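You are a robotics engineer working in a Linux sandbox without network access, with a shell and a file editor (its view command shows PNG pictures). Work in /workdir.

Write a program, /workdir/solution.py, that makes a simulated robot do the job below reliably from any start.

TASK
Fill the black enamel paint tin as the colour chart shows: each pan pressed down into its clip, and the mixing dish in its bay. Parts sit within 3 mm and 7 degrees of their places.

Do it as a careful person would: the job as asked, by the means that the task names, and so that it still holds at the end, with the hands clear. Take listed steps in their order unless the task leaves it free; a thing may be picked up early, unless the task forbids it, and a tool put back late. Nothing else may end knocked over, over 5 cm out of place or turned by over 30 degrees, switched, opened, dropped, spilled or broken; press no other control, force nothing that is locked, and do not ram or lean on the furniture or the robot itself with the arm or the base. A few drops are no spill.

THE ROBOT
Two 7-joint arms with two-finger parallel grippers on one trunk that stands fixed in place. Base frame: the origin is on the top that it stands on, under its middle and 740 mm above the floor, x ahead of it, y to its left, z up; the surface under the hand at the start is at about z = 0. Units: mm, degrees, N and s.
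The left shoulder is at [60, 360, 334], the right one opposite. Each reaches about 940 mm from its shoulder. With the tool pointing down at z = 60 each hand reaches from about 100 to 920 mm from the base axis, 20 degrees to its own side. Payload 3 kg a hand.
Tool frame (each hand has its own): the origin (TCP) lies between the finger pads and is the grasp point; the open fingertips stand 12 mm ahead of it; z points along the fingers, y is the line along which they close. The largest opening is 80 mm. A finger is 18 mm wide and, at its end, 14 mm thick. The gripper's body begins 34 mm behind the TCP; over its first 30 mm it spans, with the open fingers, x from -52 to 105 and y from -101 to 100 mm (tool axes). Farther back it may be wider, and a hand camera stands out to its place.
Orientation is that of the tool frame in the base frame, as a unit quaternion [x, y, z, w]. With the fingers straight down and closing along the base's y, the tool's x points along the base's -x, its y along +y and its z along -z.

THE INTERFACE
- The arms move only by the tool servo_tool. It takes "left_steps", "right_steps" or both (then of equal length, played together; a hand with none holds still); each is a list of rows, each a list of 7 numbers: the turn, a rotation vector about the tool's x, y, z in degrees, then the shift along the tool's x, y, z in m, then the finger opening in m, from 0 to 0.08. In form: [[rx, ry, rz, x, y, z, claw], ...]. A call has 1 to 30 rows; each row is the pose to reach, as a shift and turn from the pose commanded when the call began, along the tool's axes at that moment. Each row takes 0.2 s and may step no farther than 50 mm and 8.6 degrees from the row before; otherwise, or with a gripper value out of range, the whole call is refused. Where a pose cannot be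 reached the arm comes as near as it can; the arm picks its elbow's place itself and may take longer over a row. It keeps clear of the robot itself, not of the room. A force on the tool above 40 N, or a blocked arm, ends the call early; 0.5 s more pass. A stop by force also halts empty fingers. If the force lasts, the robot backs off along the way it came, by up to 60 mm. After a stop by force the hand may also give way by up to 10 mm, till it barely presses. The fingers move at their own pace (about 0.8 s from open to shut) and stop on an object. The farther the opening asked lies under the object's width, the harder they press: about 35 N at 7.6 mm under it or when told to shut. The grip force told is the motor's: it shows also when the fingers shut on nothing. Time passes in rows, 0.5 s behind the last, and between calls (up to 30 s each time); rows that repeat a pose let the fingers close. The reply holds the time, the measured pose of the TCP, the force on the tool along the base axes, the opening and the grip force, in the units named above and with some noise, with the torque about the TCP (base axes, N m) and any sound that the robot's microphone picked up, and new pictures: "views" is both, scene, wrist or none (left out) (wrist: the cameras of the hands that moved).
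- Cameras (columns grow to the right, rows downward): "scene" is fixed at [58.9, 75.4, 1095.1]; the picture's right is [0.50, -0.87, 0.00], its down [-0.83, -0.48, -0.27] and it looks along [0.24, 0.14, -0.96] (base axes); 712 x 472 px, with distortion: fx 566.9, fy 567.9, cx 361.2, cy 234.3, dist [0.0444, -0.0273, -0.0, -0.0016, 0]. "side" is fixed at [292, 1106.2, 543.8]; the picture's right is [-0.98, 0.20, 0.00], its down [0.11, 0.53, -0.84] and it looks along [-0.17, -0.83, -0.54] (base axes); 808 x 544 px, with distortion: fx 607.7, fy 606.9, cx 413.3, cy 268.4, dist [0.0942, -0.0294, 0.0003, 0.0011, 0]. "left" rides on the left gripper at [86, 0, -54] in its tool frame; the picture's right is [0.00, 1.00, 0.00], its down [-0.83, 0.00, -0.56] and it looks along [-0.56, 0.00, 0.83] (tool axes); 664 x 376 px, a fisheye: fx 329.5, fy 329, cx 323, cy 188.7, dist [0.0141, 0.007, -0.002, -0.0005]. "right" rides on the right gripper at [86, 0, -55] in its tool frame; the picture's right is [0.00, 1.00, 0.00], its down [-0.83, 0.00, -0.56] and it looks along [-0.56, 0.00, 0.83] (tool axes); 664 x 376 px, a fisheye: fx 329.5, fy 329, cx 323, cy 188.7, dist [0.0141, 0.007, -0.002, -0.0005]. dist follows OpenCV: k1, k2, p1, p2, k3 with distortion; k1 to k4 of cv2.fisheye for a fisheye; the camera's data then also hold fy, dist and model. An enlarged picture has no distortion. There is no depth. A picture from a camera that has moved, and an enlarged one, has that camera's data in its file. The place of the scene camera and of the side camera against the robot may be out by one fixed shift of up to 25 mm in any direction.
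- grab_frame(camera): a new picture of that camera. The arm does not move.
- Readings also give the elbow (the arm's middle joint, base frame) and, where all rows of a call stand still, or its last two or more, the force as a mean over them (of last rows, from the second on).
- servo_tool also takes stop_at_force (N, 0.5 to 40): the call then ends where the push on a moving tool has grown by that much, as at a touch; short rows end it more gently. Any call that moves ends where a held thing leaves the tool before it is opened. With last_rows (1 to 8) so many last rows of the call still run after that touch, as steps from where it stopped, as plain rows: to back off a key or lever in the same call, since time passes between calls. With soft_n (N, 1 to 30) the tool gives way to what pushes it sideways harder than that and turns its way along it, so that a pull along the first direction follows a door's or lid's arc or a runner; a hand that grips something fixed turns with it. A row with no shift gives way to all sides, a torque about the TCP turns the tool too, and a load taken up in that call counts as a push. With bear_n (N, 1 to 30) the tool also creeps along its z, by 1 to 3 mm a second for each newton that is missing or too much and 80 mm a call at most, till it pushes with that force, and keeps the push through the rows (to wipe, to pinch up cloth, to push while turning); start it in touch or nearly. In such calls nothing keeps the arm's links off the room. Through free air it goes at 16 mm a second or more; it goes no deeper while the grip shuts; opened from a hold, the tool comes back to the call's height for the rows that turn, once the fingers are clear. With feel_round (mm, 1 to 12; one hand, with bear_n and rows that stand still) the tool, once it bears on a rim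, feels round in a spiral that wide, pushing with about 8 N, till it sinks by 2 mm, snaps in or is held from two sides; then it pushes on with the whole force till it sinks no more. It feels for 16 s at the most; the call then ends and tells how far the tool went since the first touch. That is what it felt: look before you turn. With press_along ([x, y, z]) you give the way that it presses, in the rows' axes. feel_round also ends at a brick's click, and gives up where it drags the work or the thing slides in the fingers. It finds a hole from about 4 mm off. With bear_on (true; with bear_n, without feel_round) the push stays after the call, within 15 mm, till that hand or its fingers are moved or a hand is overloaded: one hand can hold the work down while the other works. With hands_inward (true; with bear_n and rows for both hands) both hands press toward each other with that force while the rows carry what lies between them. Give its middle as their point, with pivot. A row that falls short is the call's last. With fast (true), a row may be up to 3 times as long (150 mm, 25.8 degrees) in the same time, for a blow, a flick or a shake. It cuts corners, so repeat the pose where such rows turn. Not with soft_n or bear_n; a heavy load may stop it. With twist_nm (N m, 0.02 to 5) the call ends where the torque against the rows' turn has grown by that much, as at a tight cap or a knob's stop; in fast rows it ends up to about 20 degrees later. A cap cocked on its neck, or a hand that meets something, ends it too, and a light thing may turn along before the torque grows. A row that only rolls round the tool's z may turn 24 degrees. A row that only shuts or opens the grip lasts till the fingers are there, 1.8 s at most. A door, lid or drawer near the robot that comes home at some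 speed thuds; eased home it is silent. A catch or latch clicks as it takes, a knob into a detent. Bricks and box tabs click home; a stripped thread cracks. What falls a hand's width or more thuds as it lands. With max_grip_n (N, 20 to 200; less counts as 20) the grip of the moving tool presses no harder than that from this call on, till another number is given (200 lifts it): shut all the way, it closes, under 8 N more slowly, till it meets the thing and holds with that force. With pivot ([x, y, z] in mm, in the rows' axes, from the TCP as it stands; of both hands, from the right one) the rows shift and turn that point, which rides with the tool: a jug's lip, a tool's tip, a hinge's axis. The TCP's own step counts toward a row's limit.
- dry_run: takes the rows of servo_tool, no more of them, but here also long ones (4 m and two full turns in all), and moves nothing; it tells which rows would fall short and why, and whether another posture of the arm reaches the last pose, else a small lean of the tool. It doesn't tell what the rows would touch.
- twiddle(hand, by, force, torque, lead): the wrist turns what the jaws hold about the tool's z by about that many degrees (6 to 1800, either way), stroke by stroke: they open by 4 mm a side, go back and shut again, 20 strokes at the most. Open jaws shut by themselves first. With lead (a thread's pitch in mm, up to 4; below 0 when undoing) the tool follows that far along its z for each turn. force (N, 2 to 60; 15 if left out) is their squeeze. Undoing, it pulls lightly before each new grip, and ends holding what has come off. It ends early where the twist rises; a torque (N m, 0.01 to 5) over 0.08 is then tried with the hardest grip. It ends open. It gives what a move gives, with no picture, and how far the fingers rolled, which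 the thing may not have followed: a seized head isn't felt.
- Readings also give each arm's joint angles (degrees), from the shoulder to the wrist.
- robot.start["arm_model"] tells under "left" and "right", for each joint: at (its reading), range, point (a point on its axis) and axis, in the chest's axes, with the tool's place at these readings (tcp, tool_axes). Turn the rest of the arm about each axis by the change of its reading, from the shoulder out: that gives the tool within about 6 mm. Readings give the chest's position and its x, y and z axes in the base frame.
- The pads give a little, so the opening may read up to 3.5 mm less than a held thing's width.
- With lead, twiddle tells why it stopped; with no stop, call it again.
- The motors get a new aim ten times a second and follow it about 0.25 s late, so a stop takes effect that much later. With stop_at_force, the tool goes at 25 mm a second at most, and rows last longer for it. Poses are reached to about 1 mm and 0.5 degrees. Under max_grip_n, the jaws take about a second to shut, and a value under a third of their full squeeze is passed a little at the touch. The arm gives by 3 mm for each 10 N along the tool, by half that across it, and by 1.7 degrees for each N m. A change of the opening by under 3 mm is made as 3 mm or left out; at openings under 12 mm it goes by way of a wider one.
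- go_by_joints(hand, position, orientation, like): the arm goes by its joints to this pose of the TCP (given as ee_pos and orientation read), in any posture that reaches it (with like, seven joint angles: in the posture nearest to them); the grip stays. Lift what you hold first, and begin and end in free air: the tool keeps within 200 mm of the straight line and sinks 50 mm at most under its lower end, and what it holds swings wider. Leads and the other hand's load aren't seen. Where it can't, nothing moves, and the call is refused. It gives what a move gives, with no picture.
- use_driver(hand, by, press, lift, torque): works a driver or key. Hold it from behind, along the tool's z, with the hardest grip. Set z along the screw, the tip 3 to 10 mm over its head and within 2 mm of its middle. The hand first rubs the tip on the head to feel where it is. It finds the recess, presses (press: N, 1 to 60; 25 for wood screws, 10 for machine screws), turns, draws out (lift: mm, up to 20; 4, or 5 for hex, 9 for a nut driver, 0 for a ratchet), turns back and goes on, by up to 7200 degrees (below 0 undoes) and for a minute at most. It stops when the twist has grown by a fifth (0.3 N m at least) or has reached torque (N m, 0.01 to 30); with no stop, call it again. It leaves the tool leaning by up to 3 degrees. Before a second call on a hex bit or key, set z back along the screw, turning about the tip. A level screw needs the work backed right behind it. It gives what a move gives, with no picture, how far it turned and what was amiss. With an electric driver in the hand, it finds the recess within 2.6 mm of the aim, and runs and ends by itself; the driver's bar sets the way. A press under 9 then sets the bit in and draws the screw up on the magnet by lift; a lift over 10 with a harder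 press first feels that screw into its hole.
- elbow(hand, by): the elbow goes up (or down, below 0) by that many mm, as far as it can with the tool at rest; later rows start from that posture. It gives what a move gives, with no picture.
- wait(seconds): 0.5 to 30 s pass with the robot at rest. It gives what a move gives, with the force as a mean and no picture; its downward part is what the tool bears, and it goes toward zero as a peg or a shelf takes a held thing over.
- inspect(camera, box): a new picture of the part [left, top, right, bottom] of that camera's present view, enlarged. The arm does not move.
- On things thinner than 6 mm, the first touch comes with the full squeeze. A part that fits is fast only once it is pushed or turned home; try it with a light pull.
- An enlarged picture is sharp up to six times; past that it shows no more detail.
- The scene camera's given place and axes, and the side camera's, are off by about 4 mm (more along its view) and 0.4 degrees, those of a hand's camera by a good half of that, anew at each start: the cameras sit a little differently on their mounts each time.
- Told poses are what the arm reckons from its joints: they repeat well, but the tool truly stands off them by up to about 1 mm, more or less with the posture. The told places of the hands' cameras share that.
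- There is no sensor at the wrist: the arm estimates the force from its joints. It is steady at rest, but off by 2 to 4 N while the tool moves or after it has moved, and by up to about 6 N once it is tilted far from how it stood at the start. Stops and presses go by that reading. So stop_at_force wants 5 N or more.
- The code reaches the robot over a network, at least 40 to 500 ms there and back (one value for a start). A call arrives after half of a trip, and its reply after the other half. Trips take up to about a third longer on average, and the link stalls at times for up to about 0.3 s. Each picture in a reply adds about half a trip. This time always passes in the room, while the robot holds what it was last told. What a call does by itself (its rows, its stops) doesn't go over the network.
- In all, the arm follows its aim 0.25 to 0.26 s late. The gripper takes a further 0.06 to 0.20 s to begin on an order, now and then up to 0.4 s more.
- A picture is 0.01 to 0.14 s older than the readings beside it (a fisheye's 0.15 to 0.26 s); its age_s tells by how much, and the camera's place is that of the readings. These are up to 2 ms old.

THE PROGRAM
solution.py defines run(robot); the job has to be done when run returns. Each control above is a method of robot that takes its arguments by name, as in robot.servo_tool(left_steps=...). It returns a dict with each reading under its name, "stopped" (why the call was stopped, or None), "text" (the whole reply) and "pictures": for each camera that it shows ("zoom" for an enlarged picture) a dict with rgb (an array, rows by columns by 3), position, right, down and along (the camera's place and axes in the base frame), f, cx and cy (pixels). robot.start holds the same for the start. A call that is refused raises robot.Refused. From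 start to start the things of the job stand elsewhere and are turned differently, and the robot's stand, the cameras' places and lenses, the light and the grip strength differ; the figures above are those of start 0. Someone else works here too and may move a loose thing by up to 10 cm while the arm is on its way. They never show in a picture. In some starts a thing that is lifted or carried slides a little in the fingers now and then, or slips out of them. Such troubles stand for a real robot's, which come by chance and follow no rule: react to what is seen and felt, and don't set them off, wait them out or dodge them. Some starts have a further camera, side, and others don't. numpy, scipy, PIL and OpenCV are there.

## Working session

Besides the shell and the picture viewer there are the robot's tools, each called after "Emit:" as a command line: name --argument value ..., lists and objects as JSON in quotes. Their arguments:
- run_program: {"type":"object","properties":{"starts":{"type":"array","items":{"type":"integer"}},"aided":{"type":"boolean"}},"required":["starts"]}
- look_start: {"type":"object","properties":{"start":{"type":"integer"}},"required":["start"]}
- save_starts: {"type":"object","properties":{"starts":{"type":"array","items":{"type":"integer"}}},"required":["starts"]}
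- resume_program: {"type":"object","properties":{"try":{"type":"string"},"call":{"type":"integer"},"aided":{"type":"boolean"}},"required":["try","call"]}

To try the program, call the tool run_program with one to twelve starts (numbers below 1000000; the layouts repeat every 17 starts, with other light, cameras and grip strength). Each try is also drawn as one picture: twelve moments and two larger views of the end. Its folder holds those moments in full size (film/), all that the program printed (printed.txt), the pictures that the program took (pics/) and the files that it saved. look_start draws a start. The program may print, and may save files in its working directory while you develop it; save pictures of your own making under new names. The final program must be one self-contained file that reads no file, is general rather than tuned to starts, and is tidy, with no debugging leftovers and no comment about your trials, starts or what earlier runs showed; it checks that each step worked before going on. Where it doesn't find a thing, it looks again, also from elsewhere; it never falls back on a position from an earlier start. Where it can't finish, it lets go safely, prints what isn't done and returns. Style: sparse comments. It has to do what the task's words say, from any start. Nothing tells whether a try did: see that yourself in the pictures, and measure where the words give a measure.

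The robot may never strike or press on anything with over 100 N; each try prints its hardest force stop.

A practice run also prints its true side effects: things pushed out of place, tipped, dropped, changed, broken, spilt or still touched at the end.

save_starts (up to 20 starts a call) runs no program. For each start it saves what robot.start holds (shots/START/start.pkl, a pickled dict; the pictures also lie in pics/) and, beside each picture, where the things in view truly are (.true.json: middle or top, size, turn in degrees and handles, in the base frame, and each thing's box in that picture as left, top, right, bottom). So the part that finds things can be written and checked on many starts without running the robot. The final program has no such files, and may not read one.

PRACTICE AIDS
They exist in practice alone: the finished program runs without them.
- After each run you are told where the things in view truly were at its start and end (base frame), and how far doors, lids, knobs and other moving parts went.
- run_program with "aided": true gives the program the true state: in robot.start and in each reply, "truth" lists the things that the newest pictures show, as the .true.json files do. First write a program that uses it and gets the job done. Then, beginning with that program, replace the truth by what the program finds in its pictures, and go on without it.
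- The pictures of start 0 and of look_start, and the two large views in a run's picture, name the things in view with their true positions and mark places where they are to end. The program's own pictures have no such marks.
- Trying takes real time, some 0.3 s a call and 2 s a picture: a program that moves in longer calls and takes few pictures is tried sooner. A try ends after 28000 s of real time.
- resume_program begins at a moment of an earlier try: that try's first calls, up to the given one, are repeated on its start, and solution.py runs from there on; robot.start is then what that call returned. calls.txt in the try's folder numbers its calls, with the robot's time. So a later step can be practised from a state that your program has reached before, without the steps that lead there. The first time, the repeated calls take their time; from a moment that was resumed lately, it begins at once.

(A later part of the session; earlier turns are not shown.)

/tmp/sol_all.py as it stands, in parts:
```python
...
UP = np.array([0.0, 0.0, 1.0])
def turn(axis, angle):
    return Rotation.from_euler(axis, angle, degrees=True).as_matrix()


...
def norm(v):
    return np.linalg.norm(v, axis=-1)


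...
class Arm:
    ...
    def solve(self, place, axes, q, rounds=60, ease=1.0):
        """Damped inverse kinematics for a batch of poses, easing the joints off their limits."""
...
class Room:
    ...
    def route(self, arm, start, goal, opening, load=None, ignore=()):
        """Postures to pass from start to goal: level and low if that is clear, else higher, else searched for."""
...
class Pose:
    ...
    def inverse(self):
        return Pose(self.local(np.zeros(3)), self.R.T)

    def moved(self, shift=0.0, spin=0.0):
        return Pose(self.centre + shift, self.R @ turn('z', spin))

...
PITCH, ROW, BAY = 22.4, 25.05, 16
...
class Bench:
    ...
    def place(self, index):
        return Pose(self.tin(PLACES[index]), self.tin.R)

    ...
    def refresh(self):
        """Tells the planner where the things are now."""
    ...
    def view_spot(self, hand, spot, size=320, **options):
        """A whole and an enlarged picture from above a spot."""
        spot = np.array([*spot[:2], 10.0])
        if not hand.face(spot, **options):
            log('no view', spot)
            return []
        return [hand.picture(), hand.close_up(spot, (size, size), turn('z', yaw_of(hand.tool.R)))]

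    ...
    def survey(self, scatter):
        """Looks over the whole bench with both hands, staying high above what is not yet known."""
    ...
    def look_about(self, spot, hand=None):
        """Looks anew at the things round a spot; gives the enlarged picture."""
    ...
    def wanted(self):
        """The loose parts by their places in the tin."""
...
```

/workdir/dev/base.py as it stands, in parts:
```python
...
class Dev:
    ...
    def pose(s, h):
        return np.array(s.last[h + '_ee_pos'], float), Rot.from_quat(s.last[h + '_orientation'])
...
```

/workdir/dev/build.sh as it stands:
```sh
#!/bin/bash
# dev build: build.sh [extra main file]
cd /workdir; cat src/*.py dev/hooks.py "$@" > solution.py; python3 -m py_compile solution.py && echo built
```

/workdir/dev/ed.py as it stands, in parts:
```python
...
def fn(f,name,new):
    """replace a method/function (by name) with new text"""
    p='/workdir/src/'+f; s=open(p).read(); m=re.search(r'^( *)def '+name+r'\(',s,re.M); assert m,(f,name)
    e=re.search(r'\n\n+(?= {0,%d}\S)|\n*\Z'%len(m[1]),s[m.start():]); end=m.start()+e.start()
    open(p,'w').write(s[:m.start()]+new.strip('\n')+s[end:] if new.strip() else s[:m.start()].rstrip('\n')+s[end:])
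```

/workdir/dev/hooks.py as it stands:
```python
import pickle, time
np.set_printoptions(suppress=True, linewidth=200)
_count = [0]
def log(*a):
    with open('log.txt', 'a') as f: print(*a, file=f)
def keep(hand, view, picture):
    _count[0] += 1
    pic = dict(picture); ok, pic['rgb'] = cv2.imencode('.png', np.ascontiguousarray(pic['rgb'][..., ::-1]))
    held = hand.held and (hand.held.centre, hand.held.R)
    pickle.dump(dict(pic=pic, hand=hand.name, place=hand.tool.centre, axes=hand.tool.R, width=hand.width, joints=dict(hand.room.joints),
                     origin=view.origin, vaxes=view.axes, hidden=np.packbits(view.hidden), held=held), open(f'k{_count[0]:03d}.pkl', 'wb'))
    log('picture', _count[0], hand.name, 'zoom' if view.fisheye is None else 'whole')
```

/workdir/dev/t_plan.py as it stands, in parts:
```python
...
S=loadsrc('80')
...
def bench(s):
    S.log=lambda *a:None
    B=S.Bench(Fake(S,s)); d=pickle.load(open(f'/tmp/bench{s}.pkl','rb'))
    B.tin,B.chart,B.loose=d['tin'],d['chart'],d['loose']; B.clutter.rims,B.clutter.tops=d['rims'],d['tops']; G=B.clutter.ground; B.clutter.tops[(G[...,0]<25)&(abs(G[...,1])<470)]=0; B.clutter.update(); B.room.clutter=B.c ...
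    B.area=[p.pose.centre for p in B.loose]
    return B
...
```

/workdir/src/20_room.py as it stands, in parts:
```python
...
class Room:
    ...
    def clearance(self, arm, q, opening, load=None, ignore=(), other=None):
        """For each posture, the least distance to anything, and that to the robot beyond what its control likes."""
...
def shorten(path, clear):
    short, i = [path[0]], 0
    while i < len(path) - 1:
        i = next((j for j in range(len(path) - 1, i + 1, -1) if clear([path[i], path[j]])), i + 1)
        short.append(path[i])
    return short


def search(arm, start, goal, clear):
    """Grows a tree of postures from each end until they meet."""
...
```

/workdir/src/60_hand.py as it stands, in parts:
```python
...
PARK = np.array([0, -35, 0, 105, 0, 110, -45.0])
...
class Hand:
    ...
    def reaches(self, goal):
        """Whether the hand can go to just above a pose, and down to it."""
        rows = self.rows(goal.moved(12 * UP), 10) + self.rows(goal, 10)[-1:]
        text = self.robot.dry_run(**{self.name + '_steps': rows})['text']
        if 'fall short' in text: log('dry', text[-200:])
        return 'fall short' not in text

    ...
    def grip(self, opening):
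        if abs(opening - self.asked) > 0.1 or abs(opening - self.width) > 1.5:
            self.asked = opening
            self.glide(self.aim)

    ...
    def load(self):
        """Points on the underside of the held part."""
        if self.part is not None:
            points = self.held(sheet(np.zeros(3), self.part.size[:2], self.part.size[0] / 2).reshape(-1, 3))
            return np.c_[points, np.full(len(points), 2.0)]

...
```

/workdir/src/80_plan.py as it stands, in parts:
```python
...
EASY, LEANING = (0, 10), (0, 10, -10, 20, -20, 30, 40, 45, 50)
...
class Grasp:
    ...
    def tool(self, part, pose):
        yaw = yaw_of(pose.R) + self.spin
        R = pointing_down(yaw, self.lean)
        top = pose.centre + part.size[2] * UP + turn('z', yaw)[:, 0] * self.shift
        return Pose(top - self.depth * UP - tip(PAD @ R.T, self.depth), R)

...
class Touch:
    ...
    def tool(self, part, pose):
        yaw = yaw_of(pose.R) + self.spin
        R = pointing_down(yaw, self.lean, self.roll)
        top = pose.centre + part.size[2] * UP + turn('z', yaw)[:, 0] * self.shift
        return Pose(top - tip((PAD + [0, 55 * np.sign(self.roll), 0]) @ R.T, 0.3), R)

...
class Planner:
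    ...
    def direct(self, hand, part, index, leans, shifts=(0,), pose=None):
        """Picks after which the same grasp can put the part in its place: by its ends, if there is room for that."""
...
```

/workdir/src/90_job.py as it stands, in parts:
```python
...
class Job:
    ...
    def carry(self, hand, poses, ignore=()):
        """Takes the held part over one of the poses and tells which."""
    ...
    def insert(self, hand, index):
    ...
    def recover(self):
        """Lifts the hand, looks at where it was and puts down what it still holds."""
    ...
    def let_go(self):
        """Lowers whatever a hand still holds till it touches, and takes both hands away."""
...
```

```bash
cd /workdir && cat src/00_head.py src/20_room.py src/30_camera.py
```

```text
"""Fills the paint tin as the colour chart shows. Units: mm, degrees, N; all places in the base frame."""
from collections import Counter
from contextlib import suppress
from copy import copy
from dataclasses import dataclass, replace
from itertools import islice, product

import cv2
import numpy as np
from scipy import fft, ndimage
from scipy.optimize import linear_sum_assignment
from scipy.spatial import ConvexHull
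from scipy.spatial.transform import Rotation

UP = np.array([0.0, 0.0, 1.0])


def turn(axis, angle):
    return Rotation.from_euler(axis, angle, degrees=True).as_matrix()


def pointing_down(yaw, lean=0.0, roll=0.0):
    """Tool axes that close along yaw + 90; a positive lean lifts the hand's camera."""
    return turn('z', yaw) @ np.diag([-1.0, 1.0, -1.0]) @ turn('y', lean) @ turn('x', roll)


def yaw_of(R):
    return np.degrees(np.arctan2(R[1, 0], R[0, 0]))


def wrap(angle, period=360.0):
    return (angle + period / 2) % period - period / 2


def norm(v):
    return np.linalg.norm(v, axis=-1)


# ---------------------------------------------------------------- obstacles and ways round them

class Room:
    """What the arms must keep clear of."""

    def __init__(self, arms):
        self.arms = arms
        self.solids = {'fixtures': fixtures(arms.values())}
        self.bases = [Solid(arm.foot + [x, -y * np.sign(arm.foot[1]), 38.2 + tall / 2], (172.6, 172.6, tall),
                            rounding=86.3, margin=10.8)
                      for arm in arms.values() for x, y, tall in ((5.3, 6.2, 116.3), (-68.9, 2.1, 75))]
        self.joints, self.refused = {}, []
        self.clutter = None

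    def gaps(self, centres, radius, ignore=()):
        """The least distance to any thing for each row of balls, up to 30 mm; the fingers ignore some things."""
        points, size = centres.reshape(-1, 3), np.tile(radius + 2 * (radius > 5), len(centres))
        gap = np.minimum(points[:, 2] - size - 0.5, 30)
        low = np.flatnonzero(points[:, 2] - size < 60)
        for key, solids in self.solids.items():
            for solid in solids:
                reach = np.abs(solid.R) @ solid.half + solid.margin + 30
                near = low if solid.centre[2] + reach[2] < 60 else np.arange(len(points))
                near = near[size[near] > 8] if key in ignore else near
                near = near[(np.abs(points[near] - solid.centre) < reach + size[near, None]).all(1)]
                gap[near] = np.minimum(gap[near], solid.distance(points[near]) - size[near])
        if self.clutter is not None:
            gap = np.minimum(gap, self.clutter.distance(points) - size)
        return gap.reshape(len(centres), -1).min(1)

    def leeway(self, place, axes, opening):
        """How much nearer to the arms' bases their control would let a hand come, for each pose."""
        corners = place[:, None] + hand_corners(opening) @ axes.transpose(0, 2, 1)
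        return np.min([base.distance(corners).min(1) for base in self.bases], 0)

    def hand_gaps(self, tools, opening, ignore=()):
        balls = hand_balls(opening)
        place, axes = np.array([tool.centre for tool in tools]), np.array([tool.R for tool in tools])
        things = self.gaps(place[:, None] + balls[:, :3] @ axes.transpose(0, 2, 1), balls[:, 3], ignore)
        return np.minimum(things, self.leeway(place, axes, opening))

    def clearance(self, arm, q, opening, load=None, ignore=(), other=None):
        """For each posture, the least distance to anything, and that to the robot beyond what its control likes."""
        place, axes = arm.tool(q)
        hand = hand_balls(opening) if load is None else np.concatenate([hand_balls(opening), load])
        body, leeway = arm.balls(q), self.leeway(place, axes, opening)
        centres = np.concatenate([body, place[:, None] + hand[:, :3] @ axes.transpose(0, 2, 1)], 1)
        radius = np.concatenate([arm.body[:, 3], hand[:, 3]])
        link = np.concatenate([arm.link, np.full(len(hand), 7)])

        def between(part, balls, girth):
            part = part & (radius > 5)
            mine = centres[:, part]
            square = (mine ** 2).sum(2)[..., None] + (balls ** 2).sum(2)[:, None] - 2 * mine @ balls.transpose(0, 2, 1)
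            return (np.sqrt(np.maximum(square, 0)) - radius[part, None] - girth).min((1, 2))

        mate = self.mate(arm)
        at = np.array([self.joints[mate.name] if other is None else other], float)
        place, axes = mate.tool(at)
        theirs = np.concatenate([mate.balls(at)[0], place + HAND[:, :3] @ axes[0].T, place])
        trunk, forearm = arm.link <= 2, (arm.link > 2) & (arm.body[:, 2] < 950)
        own = np.array([between(link >= 5, body[:, trunk], arm.body[trunk, 3]),
                        between(link == 7, body[:, trunk], arm.body[trunk, 3]),
                        between(link == 7, body[:, forearm], arm.body[forearm, 3]),
                        between(link > 0, theirs[None], np.r_[mate.body[:, 3], HAND[:, 3], 55])]).T
        things = np.minimum(self.gaps(centres[:, link > 2], radius[link > 2], ignore), leeway)
        return np.minimum(things, (own - [8, 15, 0, 16]).min(1)), (own - [22, 48, 20, 55]).min(1)

    def shadowed(self, arm, q, lines):
        """Whether the robot or the chart stands in a line of sight, for each posture."""
        mate = self.mate(arm)
        gap = np.min([solid.distance(lines) for key in ('fixtures', 'chart') for solid in self.solids.get(key, ())], 0)
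        for who, balls in ((arm, arm.balls(q)), (mate, mate.balls(np.array([self.joints[mate.name]])))):
            gap = np.minimum(gap, (norm(lines[:, :, None] - balls[:, None]) - who.body[:, 3]).min(2))
        return gap.min(1) < 6

    def robot_balls(self):
        balls = beads((0, 0, 30), (0, 0, 90), 52) + beads((-10, 0, 130), (-90, 0, 550), 30) + [[45, 0, 96, 32]]
        for name, arm in self.arms.items():
            balls += beads(arm.foot + 40 * UP, arm.foot + 100 * UP, 70)
            balls += np.c_[arm.balls(self.joints[name][None])[0], arm.body[:, 3] + 4].tolist()
        return np.array(balls)

    def was_refused(self, arm, q):
        return any(name == arm.name and np.abs(q - old).max() < 12 for name, old in self.refused)

    def mate(self, arm):
        return self.arms['left' if arm.name == 'right' else 'right']

    def route(self, arm, start, goal, opening, load=None, ignore=()):
        """Postures to pass from start to goal: level and low if that is clear, else higher, else searched for."""
        def gaps(q):
            return np.array(self.clearance(arm, q, opening, load, ignore))

        ends = np.array([start, goal])
        end_gaps, end_places = gaps(ends), arm.tool(ends)[0]

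        def clear(path):
            q = np.concatenate([np.linspace(a, b, int(np.abs(b - a).max() / 1.5) + 2) for a, b in zip(path, path[1:])])
            away = norm(arm.tool(q)[0][:, None] - end_places)
            return (gaps(q) > np.minimum(9, (np.minimum(end_gaps, 9)[:, None] - 1.5 + away / 12).min(2))).all()

        share = np.linspace(0, 1, int(np.abs(goal - start).max() / 50) + 2)
        even = start + share[:, None] * (goal - start)
        place, axes = arm.tool(even)
        place[:, 2] = np.interp(share, [0, 1], end_places[:, 2])
        for lift in (0, 30, 70, 130, 220):
            q, ok = arm.solve(place + lift * UP, axes, even, 25, 0.3)
            inner = list(np.where(ok[:, None], q, even)[slice(1, -1) if lift == 0 else slice(None)])
            if clear([start, *inner, goal]):
                path = [start, *inner, goal]
                return path[1:] if load is not None and lift == 0 else shorten(path, clear)[1:]
        path = search(arm, start, goal, clear)
        return path and shorten(path, clear)[1:]


def shorten(path, clear):
    short, i = [path[0]], 0
    while i < len(path) - 1:
        i = next((j for j in range(len(path) - 1, i + 1, -1) if clear([path[i], path[j]])), i + 1)
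        short.append(path[i])
    return short


def search(arm, start, goal, clear):
    """Grows a tree of postures from each end until they meet."""
    rng = np.random.default_rng(1)
    weight = np.array([1, 1, 0.7, 0.8, 0.4, 0.4, 0.25])
    trees = [[[start]], [[goal]]]

    def grow(tree, aim, reach):
        branch = min(tree, key=lambda b: norm((b[-1] - aim) * weight))
        share = min(1, reach / (norm((aim - branch[-1]) * weight) + 1e-6))
        step = branch[-1] + share * (aim - branch[-1])
        if not clear([branch[-1], step]):
            return None
        tree.append(branch + [step])
        return tree[-1]

    for k in range(700):
        mine, theirs = trees[k % 2], trees[1 - k % 2]
        aim = start + rng.random() * (goal - start) + rng.normal(size=7) * rng.uniform(8, 45)
        branch = grow(mine, np.clip(aim, arm.low + 4, arm.high - 4), rng.uniform(5, 30))
        while branch and (joined := grow(theirs, branch[-1], 25)):
            if np.allclose(joined[-1], branch[-1]):
                path = branch + joined[-2::-1]
                return path[::-1] if k % 2 else path
    return None


# ---------------------------------------------------------------- pictures

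class View:
    """A picture with its camera."""

    def __init__(self, picture, shift=0.0):
        self.rgb = np.asarray(picture['rgb'])
        self.origin = np.array(picture['position'], float) + shift
        self.axes = np.array([picture['right'], picture['down'], picture['along']], float).T
        self.focal = np.array([picture['f'], picture.get('fy', picture['f'])])
        self.middle = np.array([picture['cx'], picture['cy']])
        self.fisheye = picture['dist'] if picture.get('model') == 'fisheye' else None
        self.size = np.array(self.rgb.shape[1::-1])
        self.hidden = np.zeros(self.rgb.shape[:2], np.uint8)
        self.level = max(np.percentile(self.rgb[::4, ::4], 85), 60.0)

    def pixels(self, points):
        local = (np.asarray(points) - self.origin) @ self.axes
        if self.fisheye is None:
            return local[..., :2] / np.maximum(local[..., 2:], 1e-3) * self.focal + self.middle
        off = norm(local[..., :2]) + 1e-9
        angle = np.minimum(np.arctan2(off, local[..., 2]), 1.4)
        angle = angle * np.polyval([*self.fisheye[::-1], 1], angle ** 2)
        return local[..., :2] * (angle / off)[..., None] * self.focal + self.middle

    def hide(self, balls):
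        """Masks what the balls cover."""
        ring = np.linspace(0, 2 * np.pi, 14)[:, None]
        for ball in balls:
            sight = ball[:3] - self.origin
            if sight @ self.axes[:, 2] > ball[3]:
                across = np.linalg.svd(sight[None])[2][1:] * ball[3]
                outline = self.pixels(ball[:3] + np.cos(ring) * across[0] + np.sin(ring) * across[1])
                cv2.fillPoly(self.hidden, [np.clip(outline, -9999, 9999).astype(np.int32)], 1)

    def sees(self, points):
        at = np.round(self.pixels(points)).clip(-1, self.size).astype(int)
        inside = ((at >= 2) & (at < self.size - 2)).all(-1)
        at = at * inside[..., None]
        return inside & (self.hidden[at[..., 1], at[..., 0]] == 0)

    def sample(self, points, image=None):
        at = self.pixels(points).astype(np.float32)
        image = self.rgb if image is None else image
        return cv2.remap(image, at[..., 0], at[..., 1], cv2.INTER_LINEAR, borderMode=cv2.BORDER_REPLICATE)

    def slide(self, points, height):
        """Where the lines of sight to points meet a level."""
        sight = points - self.origin
        return self.origin + sight * (height - self.origin[2]) / sight[..., 2:]


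def sheet(centre, size, pitch, R=np.eye(3)):
    """A grid of points in the x-y plane of a frame."""
    u, v = (np.arange(-side / 2, side / 2 + 1e-6, pitch) for side in size)
    return centre + u[None, :, None] * R[:, 0] + v[:, None, None] * R[:, 1]
```

```bash
cd /workdir && cat > dev/carry.py <<'E'
import sys,glob,re,numpy as np
run=sys.argv[1]; H=[]; 
for f in sorted(glob.glob(f'runs/{run}_start*/log.txt')):
    held=False; hs=[]; t0=0
    for l in open(f):
        m=re.match(r'\s+([\d.]+) ([lr]) \[\s*(\S+)\s+(\S+)\s+(\S+)\s*\] w (\S+)',l)
        if l.startswith('there'): held=True; hs=[]; t0=None
        elif l.startswith(('seat','tin ','TROUBLE','==')) and held:
            held=False
            if hs: H.append((max(h for h,t in hs), hs[-1][1]-hs[0][1], max([h for h,t in hs if t-hs[0][1]<9]), f))
        elif m and held: hs.append((float(m[5]),float(m[1])))
a=np.array([h[:3] for h in H]); print(len(a))
for c,n in ((0,'max z'),(1,'secs'),(2,'max z first 9 s')): print(n,np.percentile(a[:,c],[10,25,50,75,90,97]).round())
print([(a[:,0]>z).mean().round(2) for z in (70,80,100,130)])
E
python3 dev/carry.py 021; grep -n -B12 -A3 "part was lost" runs/021_start43/log.txt | cut -c1-130 | head -40
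```

```text
240
max z [ 63.  68.  70.  91. 158. 212.]
secs [ 5.  6.  7. 10. 15. 18.]
max z first 9 s [ 62.  67.  70.  90. 138. 203.]
[np.float64(0.41), np.float64(0.28), np.float64(0.19), np.float64(0.14)]
```

```bash
cd /workdir && cat >> dev/carry.py <<'E'
if len(sys.argv)>2:
  for f in sorted(glob.glob(f'runs/{run}_start*/log.txt')):
    held=False
    for l in open(f):
        m=re.match(r'\s+([\d.]+) ([lr]) \[\s*(\S+)\s+(\S+)\s+(\S+)\s*\] w (\S+) q (.*) F',l)
        if l.startswith('=='): head=l.split(')')[0][3:60]
        if l.startswith('there'): held=True; hs=[]
        elif l.startswith(('seat','tin ','TROUBLE','==')) and held:
            held=False
            if hs and max(h[2] for h in hs)>100: print(f[9:17],head.replace('Grasp','').replace('shift=0, dept','')[:38],[h[2] for h in hs[2:]], 'dq',(hs[-1][3]-hs[2][3]).tolist())
        elif m and held: hs.append((float(m[3]),float(m[4]),round(float(m[5])),np.array(m[7].split(),int)))
E
python3 dev/carry.py 021 1 | tail -47 | cut -c1-170
```

```text
secs [ 5.  6.  7. 10. 15. 18.]
max z first 9 s [ 62.  67.  70.  90. 138. 203.]
[np.float64(0.41), np.float64(0.28), np.float64(0.19), np.float64(0.14)]
start18/ direct 9 right (spin=0, lean=10, h=5.2 [68, 59, 161, 70] dq [-106, 25, 118, -72, -102, 24, 11]
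start18/ direct 15 left (spin=180, lean=45, h=5 [55, 125, 63] dq [-14, -8, -8, 15, -11, -9, -8]
start18/ direct 8 right (spin=180, lean=40, h=5 [62, 114, 65] dq [-17, -17, -1, 49, -71, -68, -251]
start18/ direct 10 right (spin=180, lean=40, h= [63, 111, 65] dq [31, -23, -37, 32, 87, -10, -35]
start20/ direct 3 left (spin=180, lean=0, h=5.2 [61, 192, 199, 70] dq [43, -4, 1, 4, -1, -1, -60]
start20/ direct 0 left (spin=0, lean=45, shift= [55, 246, 204, 160, 63] dq [113, 4, -65, 9, -129, -36, -47]
start20/ direct 7 right (spin=0, lean=0, h=5.2 [67, 166, 110, 61, 46, 20, 20, 32, 34, 62] dq [24, -32, -32, 43, 43, -22, -42]
start27/ direct 10 right (spin=180, lean=30, h= [66, 202, 68] dq [4, -32, -26, 51, 34, -30, -13]
start30/ direct 15 left (spin=180, lean=10, h=5 [61, 131, 98, 70] dq [10, -37, -2, 62, -2, -18, 56]
start30/ direct 13 right (spin=180, lean=10, h= [68, 200, 70] dq [10, -43, -35, 52, 35, -41, 9]
start30/ direct 3 right (spin=0, lean=-20, h=5. [68, 155, 70] dq [2, -43, -29, 69, 42, -52, 27]
start30/ direct 8 left (spin=180, lean=10, h=5. [62, 131] dq [2, -12, 3, 3, -11, 8, -28]
start30/ direct 10 right (spin=180, lean=0, h=5 [68, 103, 69] dq [19, -41, -46, 59, 48, -35, -20]
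start32/ direct 11 left (spin=0, lean=40, h=5.2 [58, 128, 137, 135, 65] dq [76, 18, 10, -36, 33, 20, 12]
start32/ direct 0 right (spin=0, lean=30, h=5.2 [60, 203, 68] dq [11, -10, -42, -18, 40, 15, -34]
start34/ direct 9 right (spin=0, lean=0, h=5.2 [61, 111, 153, 198, 69] dq [15, 35, 37, -53, -39, 32, 73]
start34/ direct 15 right (spin=0, lean=0, h=5.2 [61, 214, 69] dq [-13, 10, 0, -20, 0, 10, -25]
start34/ direct 10 left (spin=0, lean=10, h=5.2 [62, 133, 98, 70] dq [53, 1, -14, 7, -128, -43, -144]
start34/ direct 6 right (spin=0, lean=0, h=5.2 [61, 92, 92, 62, 45, 19, 19, 31, 33, 61, 226] dq [12, -22, -5, 7, -30, 18, -56]
start41/ direct 6 left (spin=180, lean=0, h=5.2 [61, 58, 123, 69] dq [35, -40, -60, 31, 65, -33, -85]
start41/ direct 13 right (spin=180, lean=0, h=5 [67, 176, 113, 69] dq [11, -62, -35, 105, 36, -53, -10]
start41/ direct 16 left (spin=0, lean=20, h=5.2 [66, 118, 72] dq [-17, -41, -18, 62, 80, -10, 132]
start43/ direct 4 right (spin=0, lean=0, h=5.2 [61, 106, 69] dq [32, 18, -44, -49, 45, 17, -45]
start43/ direct 9 right (spin=180, lean=10, h=5 [71, 226, 276, 105, 62, 46, 20, 20, 32, 35, 62] dq [43, -42, -44, 67, 62, -45, 18]
start43/ direct 9 right (spin=180, lean=10, h=5 [62, 124, 124, 70] dq [-4, 28, 5, -46, 14, 16, -80]
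start43/ direct 1 left (spin=0, lean=30, h=5.2 [60, 130, 127] dq [3, -16, -2, 4, -12, 14, 11]
start46/ direct 2 right (spin=0, lean=-20, h=5. [61, 232, 69] dq [-47, 41, 29, -67, -75, -1, 110]
start46/ direct 13 left (spin=180, lean=40, h=5 [57, 128, 84, 65] dq [15, -18, 56, 35, -18, -8, 18]
start46/ direct 9 right (spin=90, lean=0, h=3.0 [63, 111, 109, 198, 75] dq [-31, 43, 46, -56, -48, 39, 98]
start48/ direct 4 right (spin=0, lean=0, h=5.2 [61, 65, 146, 69] dq [14, 27, 34, -43, -36, 25, 66]
start48/ direct 5 right (spin=0, lean=10, h=5.2 [62, 88, 190, 70] dq [-44, 54, 72, -82, -19, 42, -106]
start48/ direct 9 right (spin=0, lean=-20, h=5. [67, 214, 139, 103, 82, 74] dq [-9, 40, 37, -62, -53, 41, 10]
start48/ direct 7 left (spin=180, lean=30, h=5. [60, 124, 135, 68] dq [88, -34, -12, 15, -81, 56, -106]
start48/ direct 10 left (spin=180, lean=10, h=5 [62, 197, 138, 96, 70] dq [-5, -9, -1, 23, -122, -40, -100]
start48/ direct 11 left (spin=0, lean=20, h=5.2 [67, 222, 289, 211, 111, 77, 69] dq [-22, 3, 16, 16, -123, -58, -152]
start48/ direct 11 right (spin=180, lean=40, h= [65, 157, 57, 48, 22, 22, 34, 36, 57] dq [22, -28, -26, 17, 86, 47, 229]
start48/ direct 11 right (spin=180, lean=40, h= [57, 91, 200, 64] dq [-22, 27, 25, -16, -85, -47, -230]
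start53/ direct 4 right (spin=0, lean=0, h=5.2 [61, 191, 68] dq [27, 4, -42, -22, 44, 5, -36]
start53/ direct 9 right (spin=0, lean=0, h=5.2 [61, 194, 70, 69] dq [-46, 23, 40, -28, -42, 22, 16]
start53/ direct 10 right (spin=180, lean=0, h=5 [61, 206, 69] dq [-14, 12, 6, -24, -6, 13, -6]
start62/ direct 6 left (spin=180, lean=0, h=5.2 [61, 132, 86, 69] dq [-1, -54, -35, 89, 37, -47, -84]
start62/ direct 7 right (spin=0, lean=0, h=5.2 [67, 108, 69] dq [19, -50, -54, 62, 58, -45, 33]
start62/ direct 0 right (spin=180, lean=10, h=5 [51, 81, 80, 50, 47, 28, 28, 39, 41, 56, 226] dq [-14, -61, 61, -4, -42, -5, 35]
start62/ direct 0 right (spin=180, lean=10, h=5 [68, 161, 70] dq [18, -32, -40, 42, 27, -14, -118]
```

```bash
cd /workdir && cat dev/t_plan.py dev/ov.py dev/ed.py; sed -n 1,60p dev/t_full.py; sed -n 1,160p src/10_body.py
```

```text
import sys,time; sys.path.insert(0,'dev')
from kv import *
from fake import Fake
from multiprocessing import Pool
cv2.setNumThreads(1)
np.set_printoptions(suppress=True,linewidth=200)
S=loadsrc('80')
ORDER='lemon orange scarlet rose violet cobalt sky teal lime forest ochre sienna maroon grey black white dish'.split()
def bench(s):
    S.log=lambda *a:None
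    B=S.Bench(Fake(S,s)); d=pickle.load(open(f'/tmp/bench{s}.pkl','rb'))
    B.tin,B.chart,B.loose=d['tin'],d['chart'],d['loose']; B.clutter.rims,B.clutter.tops=d['rims'],d['tops']; G=B.clutter.ground; B.clutter.tops[(G[...,0]<25)&(abs(G[...,1])<470)]=0; B.clutter.update(); B.room.clutter=B.clutter; B.refresh()
    B.area=[p.pose.centre for p in B.loose]
    return B
def job(s):
    B=bench(s); P=S.Planner(B); t=time.time(); out=[]
    for k,p in B.wanted().items():
        def best(f):
            r=[(x[0].cost,h.name,x[0].choice) for h in B.hands.values() if (x:=f(h))]
            return min(r,key=lambda a:a[0]) if r else None
        def fm(b): return f'{b[1][0]}{b[0]:.0f}/{b[2].spin},{b[2].lean},{b[2].shift}'
        b=best(lambda h:P.direct(h,p,k,S.EASY))
        if b and b[0]<25: continue
        b=best(lambda h:P.direct(h,p,k,S.LEANING,(0,-3,3)))
        if b and b[0]<38: continue
        c=best(lambda h:P.any_picks(h,p))
        txt=f'{ORDER[k]}{p.pose.centre[:2].round()}:{b and fm(b)}'
        if c:
            st=P.staged(B.hands[c[1]],p,k,c[2],25) or P.staged(B.hands[c[1]],p,k,c[2],45); txt+=f' STAGE {fm(c)}'+('' if st else ' NOWHERE')
        if not c or c[0]>25:
            e=P.slide(list(B.hands.values()),p,100)
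            txt+=f' PULL {e and (e[2][-1].centre[:2].round().tolist(),round(S.wrap(S.yaw_of(e[2][-1].R)-S.yaw_of(e[2][0].R))),e[0].name,round(e[1][0].cost),e[1][0].choice)}'
        out.append(txt)
    print(s,round(time.time()-t),'; '.join(out),flush=True)
if __name__=='__main__':
  with Pool(2) as P: R=P.map(job,eval(sys.argv[1]) if len(sys.argv)>1 else range(17),1)
import sys; sys.path.insert(0,'/workdir/dev')
from cam import *
def loadsrc(upto='99'):
    import glob
    ns={'__name__':'sol'}
    import types; m=types.ModuleType('sol'); sys.modules['sol']=m
    src=''.join(open(f).read() for f in sorted(glob.glob('/workdir/src/*.py')) if f.split('/')[-1][:2]<=upto)
    open('/tmp/sol_all.py','w').write(src)
    exec(compile(src,'/tmp/sol_all.py','exec'),m.__dict__); return m
def start(s): return pickle.load(open(f'/workdir/shots/{s}/start.pkl','rb'))
def truth(s):
    th={}
    for c in ['scene','right','left','side']:
        for t in json.load(open(f'/workdir/shots/{s}/pics/000_{c}.true.json'))['things']: th[t['name'].split()[0] if 'pan' in t['name'] else 'tin']=t
    return th
import re
def sub(f,a,b):
    p='/workdir/src/'+f; s=open(p).read(); assert s.count(a)>=1,(f,a[:60]); open(p,'w').write(s.replace(a,b))
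def fn(f,name,new):
    """replace a method/function (by name) with new text"""
    p='/workdir/src/'+f; s=open(p).read(); m=re.search(r'^( *)def '+name+r'\(',s,re.M); assert m,(f,name)
    e=re.search(r'\n\n+(?= {0,%d}\S)|\n*\Z'%len(m[1]),s[m.start():]); end=m.start()+e.start()
    open(p,'w').write(s[:m.start()]+new.strip('\n')+s[end:] if new.strip() else s[:m.start()].rstrip('\n')+s[end:])
import sys; sys.path.insert(0,'/workdir/dev')
from t_plan import *
def job(s):
    B=bench(s); P=S.Planner(B); out=[]
    B.area+=list(B.tin(S.PLACES)); W=B.wanted()
    for k,p in W.items():
        B.filled=set(range(16))-{k}; B.loose=[p]; B.refresh()
        place=B.place(k); opts=S.grasps(S.LENGTHWISE,S.LEANING); across=False
        if B.room.hand_gaps([g.tool(p,place) for g in opts],p.span(0)+5,('tin',)).max()<1.5:
            across=True; place,opts=place.moved(S.DROP*S.UP),S.grasps(S.ACROSS,S.LEANING,(0,),S.SHALLOW)
        r=[(x[0].cost+opts[x[0].choice].cost(),h.name[0],opts[x[0].choice].lean) for h in B.hands.values() if (x:=P.reaches(h,[g.tool(p,place) for g in opts],opts[0].opening(p)+1,('tin',)))]
        b=min(r) if r else None
        if not b or b[0]>15 or across: out.append(f'{k}{"X"*across}:{b and (round(b[0]),b[1],b[2])}')
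        if k==16 and s==7:
            for h in B.hands.values():
                x=P.any_picks(h,p)
                if x: out.append(f'dish {h.name} {x[0].cost:.0f} {x[0].choice} {[P.staged(h,p,k,x[0].choice,l) is not None for l in (25,45,60)]}')
    print(s,' '.join(out),flush=True)
with Pool(2) as Q: Q.map(job,range(17),1)
# ---------------------------------------------------------------- the robot's shape and reach

def beads(a, b, radius, gap=0.8):
    a, b = np.array(a, float), np.array(b, float)
    count = int(np.ceil(norm(b - a) / (gap * radius))) + 1
    return [[*p, radius] for p in np.linspace(a, b, count)]


# Links 1 to 6 as capsules, with the arm stretched straight up from its foot.
LINKS = [
    (1, (0, 0, 170), (0, 0, 250), 58), (1, (0, -20, 270), (0, -72, 333), 57),
    (2, (0, 20, 333), (0, 72, 333), 57), (2, (0, 45, 385), (0, 0, 445), 56), (2, (0, 0, 490), (0, 0, 490), 57),
    (3, (0, 0, 535), (0, 0, 575), 57), (3, (40, 30, 612), (82, 56, 649), 55),
    (4, (82, -56, 649), (40, -30, 688), 55), (4, (0, 0, 725), (0, 0, 765), 56),
    (5, (0, 0, 800), (0, 25, 835), 54), (5, (0, 65, 875), (0, 92, 985), 36), (5, (0, 40, 1033), (0, 82, 1033), 48),
    (6, (0, 0, 1033), (-45, 0, 1033), 47), (6, (-88, 0, 995), (-88, 0, 1045), 47)]
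HAND = np.array(
    beads((0, 0, -165), (0, 0, -135), 45) + beads((0, -62, -128), (0, 62, -128), 33)
    + beads((0, -72, -92), (0, 72, -92), 29) + beads((0, -80, -68), (0, 80, -68), 23)
    + beads((0, -85, -52), (0, 85, -52), 18) + beads((-10, -93, -43), (-10, 93, -43), 9, 2.5)
    + beads((10, -93, -43), (10, 93, -43), 9, 2.5) + [[0, y, -108, 18] for y in (-88, 88)]
    + [[-45, y, z, 8] for y in (-8, 8) for z in (-52, -66, -80)]
    + beads((40, 0, -95), (72, 0, -80), 9) + [[92, 0, -69, 21]])
FINGER = np.array(
    [[x, y, z, 1] for x, z in ((-8.2, 11.2), (0, 11.2), (8.2, 11.2), (-8.2, 3), (8.2, 3), (-8.2, -6), (8.2, -6))
     for y in (1, 7.5, 14)] + [[x, 14, -13, 6] for x in (-4, 4)] + [[0, 17, -27, 11]], float)


def hand_balls(opening):
    finger = FINGER + [0, opening / 2, 0, 0]
    return np.concatenate([HAND, finger, finger * [1, -1, 1, 1]])


def hand_corners(opening):
    """The points of a hand that the arms' own control keeps off the arms' bases."""
    body = [(93.1, 10.5, -51.6), (105.7, 10.1, -70.1), (-48.8, 14.5, -46.5), (-47.5, 16, -94)]
    paired = [(13.9, 92.3, -38.6), (13.9, 97.6, -60.8), (28.4, 79.5, -125.4)]
    fingers = [(x, opening / 2 + y, z) for x, thick, z in ((7.5, 12.9, 9.1), (7.3, 16.3, -7.2)) for y in (0, thick)]
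    return np.array([(x, y * share, z) for x, y, z in body for share in (-1, 0, 1)]
                    + [(x * side, y * share, z) for x, y, z in paired for side in (-1, 1) for share in (-1, 0, 1)]
                    + [(x * side, y * share, z) for x, y, z in fingers for side in (-1, 1) for share in (-1, 1)])


class Solid:
    """A box with rounded upright edges."""

    def __init__(self, centre, size, R=np.eye(3), rounding=0.0, margin=0.0):
        self.centre, self.half, self.R = np.array(centre, float), np.array(size) / 2, R
        self.rounding, self.margin = rounding, margin

    def distance(self, points):
        d = np.abs((points - self.centre) @ self.R) - self.half + [self.rounding, self.rounding, 0]
        flat = norm(np.maximum(d[..., :2], 0)) + np.minimum(d[..., :2].max(-1), 0) - self.rounding
        outside = np.hypot(np.maximum(flat, 0), np.maximum(d[..., 2], 0))
        return outside + np.minimum(np.maximum(flat, d[..., 2]), 0) - self.margin

    def blocks(self, eye, points):
        """Whether the box stands between the eye and each point."""
        start, way = (eye - self.centre) @ self.R, (points - eye) @ self.R + 1e-9
        one, other = (-self.half - start) / way, (self.half - start) / way
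        return np.minimum(one, other).max(-1).clip(0) < np.maximum(one, other).min(-1).clip(max=1)


class Arm:
    def __init__(self, name, model, chest):
        self.name = name
        self.low, self.high = np.array(model['range'], float).T
        self.points = np.array(model['point']) + chest
        self.axes = np.array(model['axis']) / norm(np.array(model['axis']))[:, None]
        self.tcp = np.array(model['tcp']) + chest
        self.tool_axes = Rotation.from_matrix(np.array(model['tool_axes']).T).as_matrix()
        R, t = self.frames(-np.array([model['at']], float))
        self.tcp, self.tool_axes = R[7][0] @ self.tcp + t[7][0], R[7][0] @ self.tool_axes
        self.points = np.array([R[i][0] @ self.points[i] + t[i][0] for i in range(7)])
        self.axes = np.array([R[i][0] @ self.axes[i] for i in range(7)])
        self.foot = self.points[0] * [1, 1, 0]
        self.sense = np.sign(self.axes[0, 2])
        balls = [(link, ball) for link, a, b, radius in LINKS for ball in beads(a, b, radius)]
        self.link = np.array([link for link, _ in balls])
        self.body = np.array([ball for _, ball in balls]) * [1, self.sense, 1, 1] + [*self.foot, 0]

    def frames(self, q):
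        R, t = [np.tile(np.eye(3), (len(q), 1, 1))], [np.zeros((len(q), 3))]
        for i in range(7):
            step = Rotation.from_rotvec(np.radians(q[:, i, None]) * self.axes[i]).as_matrix()
            t.append(t[-1] + np.einsum('nij,nj->ni', R[-1], self.points[i] - step @ self.points[i]))
            R.append(R[-1] @ step)
        return R, t

    def tool(self, q):
        R, t = self.frames(np.atleast_2d(q))
        return R[7] @ self.tcp + t[7], R[7] @ self.tool_axes

    def balls(self, q):
        R, t = self.frames(q)
        return np.stack([R[link] @ ball[:3] + t[link] for link, ball in zip(self.link, self.body)], 1)

    def slack(self, q):
        return np.minimum(q - self.low, self.high - q)

    def solve(self, place, axes, q, rounds=60, ease=1.0):
        """Damped inverse kinematics for a batch of poses, easing the joints off their limits."""
        q = np.clip(np.array(q, float), self.low + 2, self.high - 2)
        for k in range(rounds + 1):
            R, t = self.frames(q)
            tcp = R[7] @ self.tcp + t[7]
            twist = Rotation.from_matrix(axes @ (R[7] @ self.tool_axes).transpose(0, 2, 1)).as_rotvec()
            error = np.concatenate([place - tcp, 250 * twist], 1)
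            if k == rounds:
                return q, (norm(error) < 0.5) & (self.slack(q).min(1) > 1.9)
            about = np.stack([R[i] @ self.axes[i] for i in range(7)], 1)
            through = np.stack([R[i] @ self.points[i] + t[i] for i in range(7)], 1)
            J = np.radians(np.concatenate([np.cross(about, tcp[:, None] - through), 250 * about], 2))
            away = np.exp((self.low - q) / 7) - np.exp((q - self.high) / 7)
            push = 6 * ease * away * (k < rounds - 8)
            weighted = J / (1 + 30 * away ** 2)[..., None]
            system = J.transpose(0, 2, 1) @ weighted + 0.03 * np.eye(6)
            error -= np.einsum('nji,nj->ni', J, push)
            step = (weighted @ np.linalg.solve(system, error[..., None]))[..., 0] + push
            step *= np.minimum(1, 15 / (np.abs(step).max(1, keepdims=True) + 1e-9))
            q = np.clip(q + step, self.low + 2, self.high - 2)

    def postures(self, place, axes):
        """Joint solutions from several elbow swings; gives them with the index of their pose."""
        place, axes = np.array(place, float), np.array(axes)
        wrist = place - 200 * axes[:, :, 2] - self.foot
        bearing = self.sense * np.degrees(np.arctan2(wrist[:, 1], wrist[:, 0]))
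        seeds = []
        for swing in (0, 45, -45, 85, -85):
            q = np.tile([swing, 15 + abs(swing) / 5, -swing, 140, swing, 35, 0.0], (len(place), 1))
            q[:, 0] = wrap(q[:, 0] + bearing)
            tool = self.tool(q)[1]
            left = Rotation.from_matrix(tool.transpose(0, 2, 1) @ axes).as_quat()
            roll = np.degrees(2 * np.arctan2(left[:, 2], left[:, 3])) * np.sign(self.axes[6] @ self.tool_axes[:, 2])
            middle = (self.low[6] + self.high[6]) / 2
            q[:, 6] = middle + wrap(roll - middle)
            seeds.append(q)
        index = np.tile(np.arange(len(place)), len(seeds))
        q, ok = self.solve(place[index], axes[index], np.concatenate(seeds))
        return q[ok], index[ok]

    def strain(self, q):
        near_limit = (40 * np.exp(-self.slack(q) / 5)).sum(1)
        stretched = 30 * np.exp((27 - q[:, 3]) / 8)
        return near_limit + stretched + (q[:, 2] / 45) ** 2 + (q[:, 4] / 38) ** 2


def fixtures(arms):
    """The camera post, the arms' feet, and the bounds of the workplace ahead and to the right."""
    solids = [Solid((0, 0, 28), (94, 94, 56), rounding=47), Solid((0, 0, 70), (72, 72, 36), rounding=30),
              Solid((-12, 0, 96), (160, 52, 22)), Solid((-85, 0, 540), (50, 50, 900), turn('y', -11), 25),
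              Solid((1185, 0, 500), (1000, 4000, 3000)), Solid((0, -1100, 500), (4000, 1000, 3000))]
    for arm in arms:
        solids += [Solid(arm.foot + [0, 0, 20], (144, 144, 40), rounding=72),
                   Solid(arm.foot + [0, 0, 70], (130, 130, 140), rounding=65),
                   Solid(arm.foot + [-65, 0, 50], (170, 150, 100), rounding=40),
                   Solid(arm.foot + [-55, 0, 7], (200, 190, 14), rounding=25)]
    return solids
```

```bash
cd /workdir && ls /tmp/bench0.pkl && cat > dev/t_route.py <<'E'
import sys; sys.path.insert(0,'/workdir/dev')
from t_plan import *
import os
def cases(s):
    f=f'/tmp/cases{s}.pkl'
    B=bench(s); P=S.Planner(B); W=B.wanted()
    for h in B.hands.values(): h.joints=B.room.joints[h.name]=S.PARK.copy()
    if os.path.exists(f): return B,W,pickle.load(open(f,'rb'))
    out=[]
    for k,p in W.items():
        r=[(x[0].cost,h.name,x[0]) for h in B.hands.values() if (x:=P.direct(h,p,k,S.EASY) or P.direct(h,p,k,S.LEANING))]
        if not r: continue
        _,n,pick=min(r,key=lambda a:a[0]); h=B.hands[n]; held=pick.choice.tool(p,p.pose).inverse()@p.pose
        h.joints=pick.posture
        e=P.reaches(h,[B.place(k).moved(0,sp)@held.inverse() for sp in (0,180)],35,('tin',p)); h.joints=S.PARK.copy()
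        if e: out.append((k,n,pick.posture,e[0].posture,(held.centre,held.R)))
    pickle.dump(out,open(f,'wb')); return B,W,out
def job(s):
    B,W,C=cases(s); res=[]
    for k,n,a,b,held in C:
        h=B.hands[n]; h.part=W[k]; h.held=S.Pose(*held); B.loose.remove(W[k]); B.refresh(); t=time.time()
        path=B.room.route(h.arm,a,b,29,h.load()); B.loose.append(W[k]); h.part=None
        if not path: res.append((s,k,n,None,0,0,0)); continue
        path=[a]+list(path); q=np.concatenate([np.linspace(x,y,int(abs(x-y).max()/2)+2) for x,y in zip(path,path[1:])]); z=h.arm.tool(q)[0][:,2]
        res.append((s,k,n,round(z.max()),len(path)-1,len(q),time.time()-t))
    return res
if __name__=='__main__':
    with Pool(2) as Q: R=sum(Q.map(job,range(17),1),[])
    z=np.array([r[3] or 0 for r in R]); print(len(z),(z==0).sum(),[(z>h).mean().round(2) for h in (80,100,130)],'hops',np.mean([r[4] for r in R]).round(2),'len',np.mean([r[5] for r in R]).round(),'t',np.mean([r[6] for r in R]).round(2))
    print([r[:4] for r in R if not r[3] or r[3]>105])
E
time python3 dev/t_route.py
```

```text
/tmp/bench0.pkl
252 0 [np.float64(0.27), np.float64(0.19), np.float64(0.13)] hops 2.23 len 53.0 t 0.15
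[(0, 4, 'right', 130), (0, 7, 'left', 290), (0, 9, 'right', 199), (0, 10, 'left', 132), (0, 15, 'right', 212), (1, 0, 'left', 290), (1, 9, 'right', 281), (1, 15, 'left', 123), (2, 3, 'left', 133), (3, 0, 'left', 131), (3, 3, 'left', 199), (4, 6, 'left', 133), (5, 2, 'right', 169), (5, 11, 'right', 185), (6, 16, 'right', 118), (7, 6, 'left', 119), (7, 13, 'right', 169), (9, 3, 'right', 116), (9, 10, 'left', 206), (10, 2, 'right', 130), (10, 5, 'right', 206), (10, 8, 'left', 290), (10, 10, 'right', 212), (11, 6, 'left', 131), (11, 7, 'right', 109), (12, 2, 'right', 119), (12, 13, 'left', 195), (13, 3, 'right', 155), (13, 4, 'right', 136), (13, 6, 'left', 115), (13, 8, 'left', 195), (13, 13, 'right', 196), (13, 15, 'right', 131), (14, 2, 'right', 143), (14, 4, 'right', 242), (14, 5, 'right', 190), (14, 7, 'left', 135), (14, 10, 'left', 197), (14, 12, 'right', 162), (14, 15, 'right', 135), (15, 11, 'left', 286)]
real	1m11.164s
user	2m14.215s
sys	0m0.988s
```

```bash
cd /workdir && cp -r src /tmp/src_022 && python3 - <<'E'
import sys; sys.path.insert(0,'dev')
from ed import *
fn('20_room.py','route','''
    def route(self, arm, start, goal, opening, load=None):
        """Postures to pass from start to goal: level if that is clear, else round or over things, else searched for."""
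        ends = np.array([start, goal])
        end_gaps, end_places = np.array(self.clearance(arm, ends, opening, load)), arm.tool(ends)[0]

        def clear(path, lift=np.inf):
            q = np.concatenate([np.linspace(a, b, int(np.abs(b - a).max() / 1.5) + 2) for a, b in zip(path, path[1:])])
            place = arm.tool(q)[0]
            if load is not None and place[:, 2].max() > end_places[:, 2].max() + lift + 12:
                return False
            needed = np.minimum(end_gaps, 9)[:, None] - 1.5 + norm(place[:, None] - end_places) / 12
            return (np.array(self.clearance(arm, q, opening, load)) > needed.min(2).clip(max=9)).all()

        bows = [turn('z', angle) @ [width, 0, 0] for width in (45, 110) for angle in range(0, 360, 45) if load is not None]
        for offset in [0 * UP, 25 * UP, *bows, 70 * UP, 130 * UP, 220 * UP]:
            share = np.linspace(0, 1, max(int(np.abs(goal - start).max() / 50) + 2, 4 * offset[:2].any()))
            even = start + share[:, None] * (goal - start)
            place, axes = arm.tool(even)
            place[:, 2] = np.interp(share, [0, 1], end_places[:, 2])
            q, ok = arm.solve(place + offset, axes, even, 25, 0.3)
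            path = [start, *np.where(ok[:, None], q, even)[slice(None) if offset[2] else slice(1, -1)], goal]
            if clear(path):
                return shorten(path, lambda part: clear(part, offset[2]))[1:]
        path = search(arm, start, goal, clear)
        return path and shorten(path, clear)[1:]
''')
E
grep -n "route(" src/*.py; time python3 dev/t_route.py
```

```text
src/20_room.py:90:    def route(self, arm, start, goal, opening, load=None):
src/60_hand.py:79:        path = self.room.route(self.arm, self.joints, np.array(goal, float), self.width, self.load())
252 0 [np.float64(0.1), np.float64(0.03), np.float64(0.02)] hops 1.58 len 50.0 t 0.19
[(0, 10, 'left', 132), (1, 9, 'right', 281), (3, 0, 'left', 131), (5, 2, 'right', 169), (7, 6, 'left', 119), (14, 4, 'right', 242), (14, 15, 'right', 135)]
real	0m25.993s
user	0m47.278s
sys	0m1.370s
```

```bash
cd /workdir
cat > /tmp/main_drop.py <<'E'


def run(robot):
    job = Job(robot); B = job.bench; B.survey(0)
    rng = np.random.default_rng(int(abs(B.tin.centre[0]) * 100)); done = set(); n = 0
    while n < 6:
        left = [(i, p) for i, p in B.wanted().items() if i != BAY and i not in done]
        if not left: break
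        index, part = left[rng.integers(len(left))]; done.add(index)
        try:
            for hand in sorted(B.hands.values(), key=lambda h: h is not B.hand):
                picks = job.planner.direct(hand, part, index, EASY)
                if picks and picks[0].cost < 24: break
            else: continue
            log('== direct', index, hand.name, picks[0].choice, round(picks[0].cost), part.pose.centre.round(1))
            job.pick(hand, part, picks)
            at = B.tin([rng.uniform(-125, 125), rng.choice([-55, -25, 0, 25, 55, 120]), 0])
            if n % 3 == 2: at = part.pose.centre * [1, 1, 0]
            job.carry(hand, [Pose(at + rng.uniform(30, 90) * UP, turn('z', y + rng.uniform(0, 90))) for y in (0, 90, 180, 270)])
            hand.grip(45)
            hand.part = None; n += 1
            log('DROP', index, at.round(), hand.tool.centre.round())
            for start in (0, 120, 240):
                v = B.view_spot(hand, at, 260, distances=(300, 360), slants=(24,), yaws=range(start, start + 91, 30))
                log('VIEW', bool(v))
            B.look_about(at)
            log('AFTER', index, index in B.wanted() and B.wanted()[index].pose.centre.round())
        except Trouble as t:
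            log('TROUBLE', t); job.recover()
    job.let_go()
    pickle.dump(dict(tin=(B.tin.centre, B.tin.R)), open('tin.pkl', 'wb'))
E
dev/build.sh /tmp/main_drop.py
```

```text
built
```

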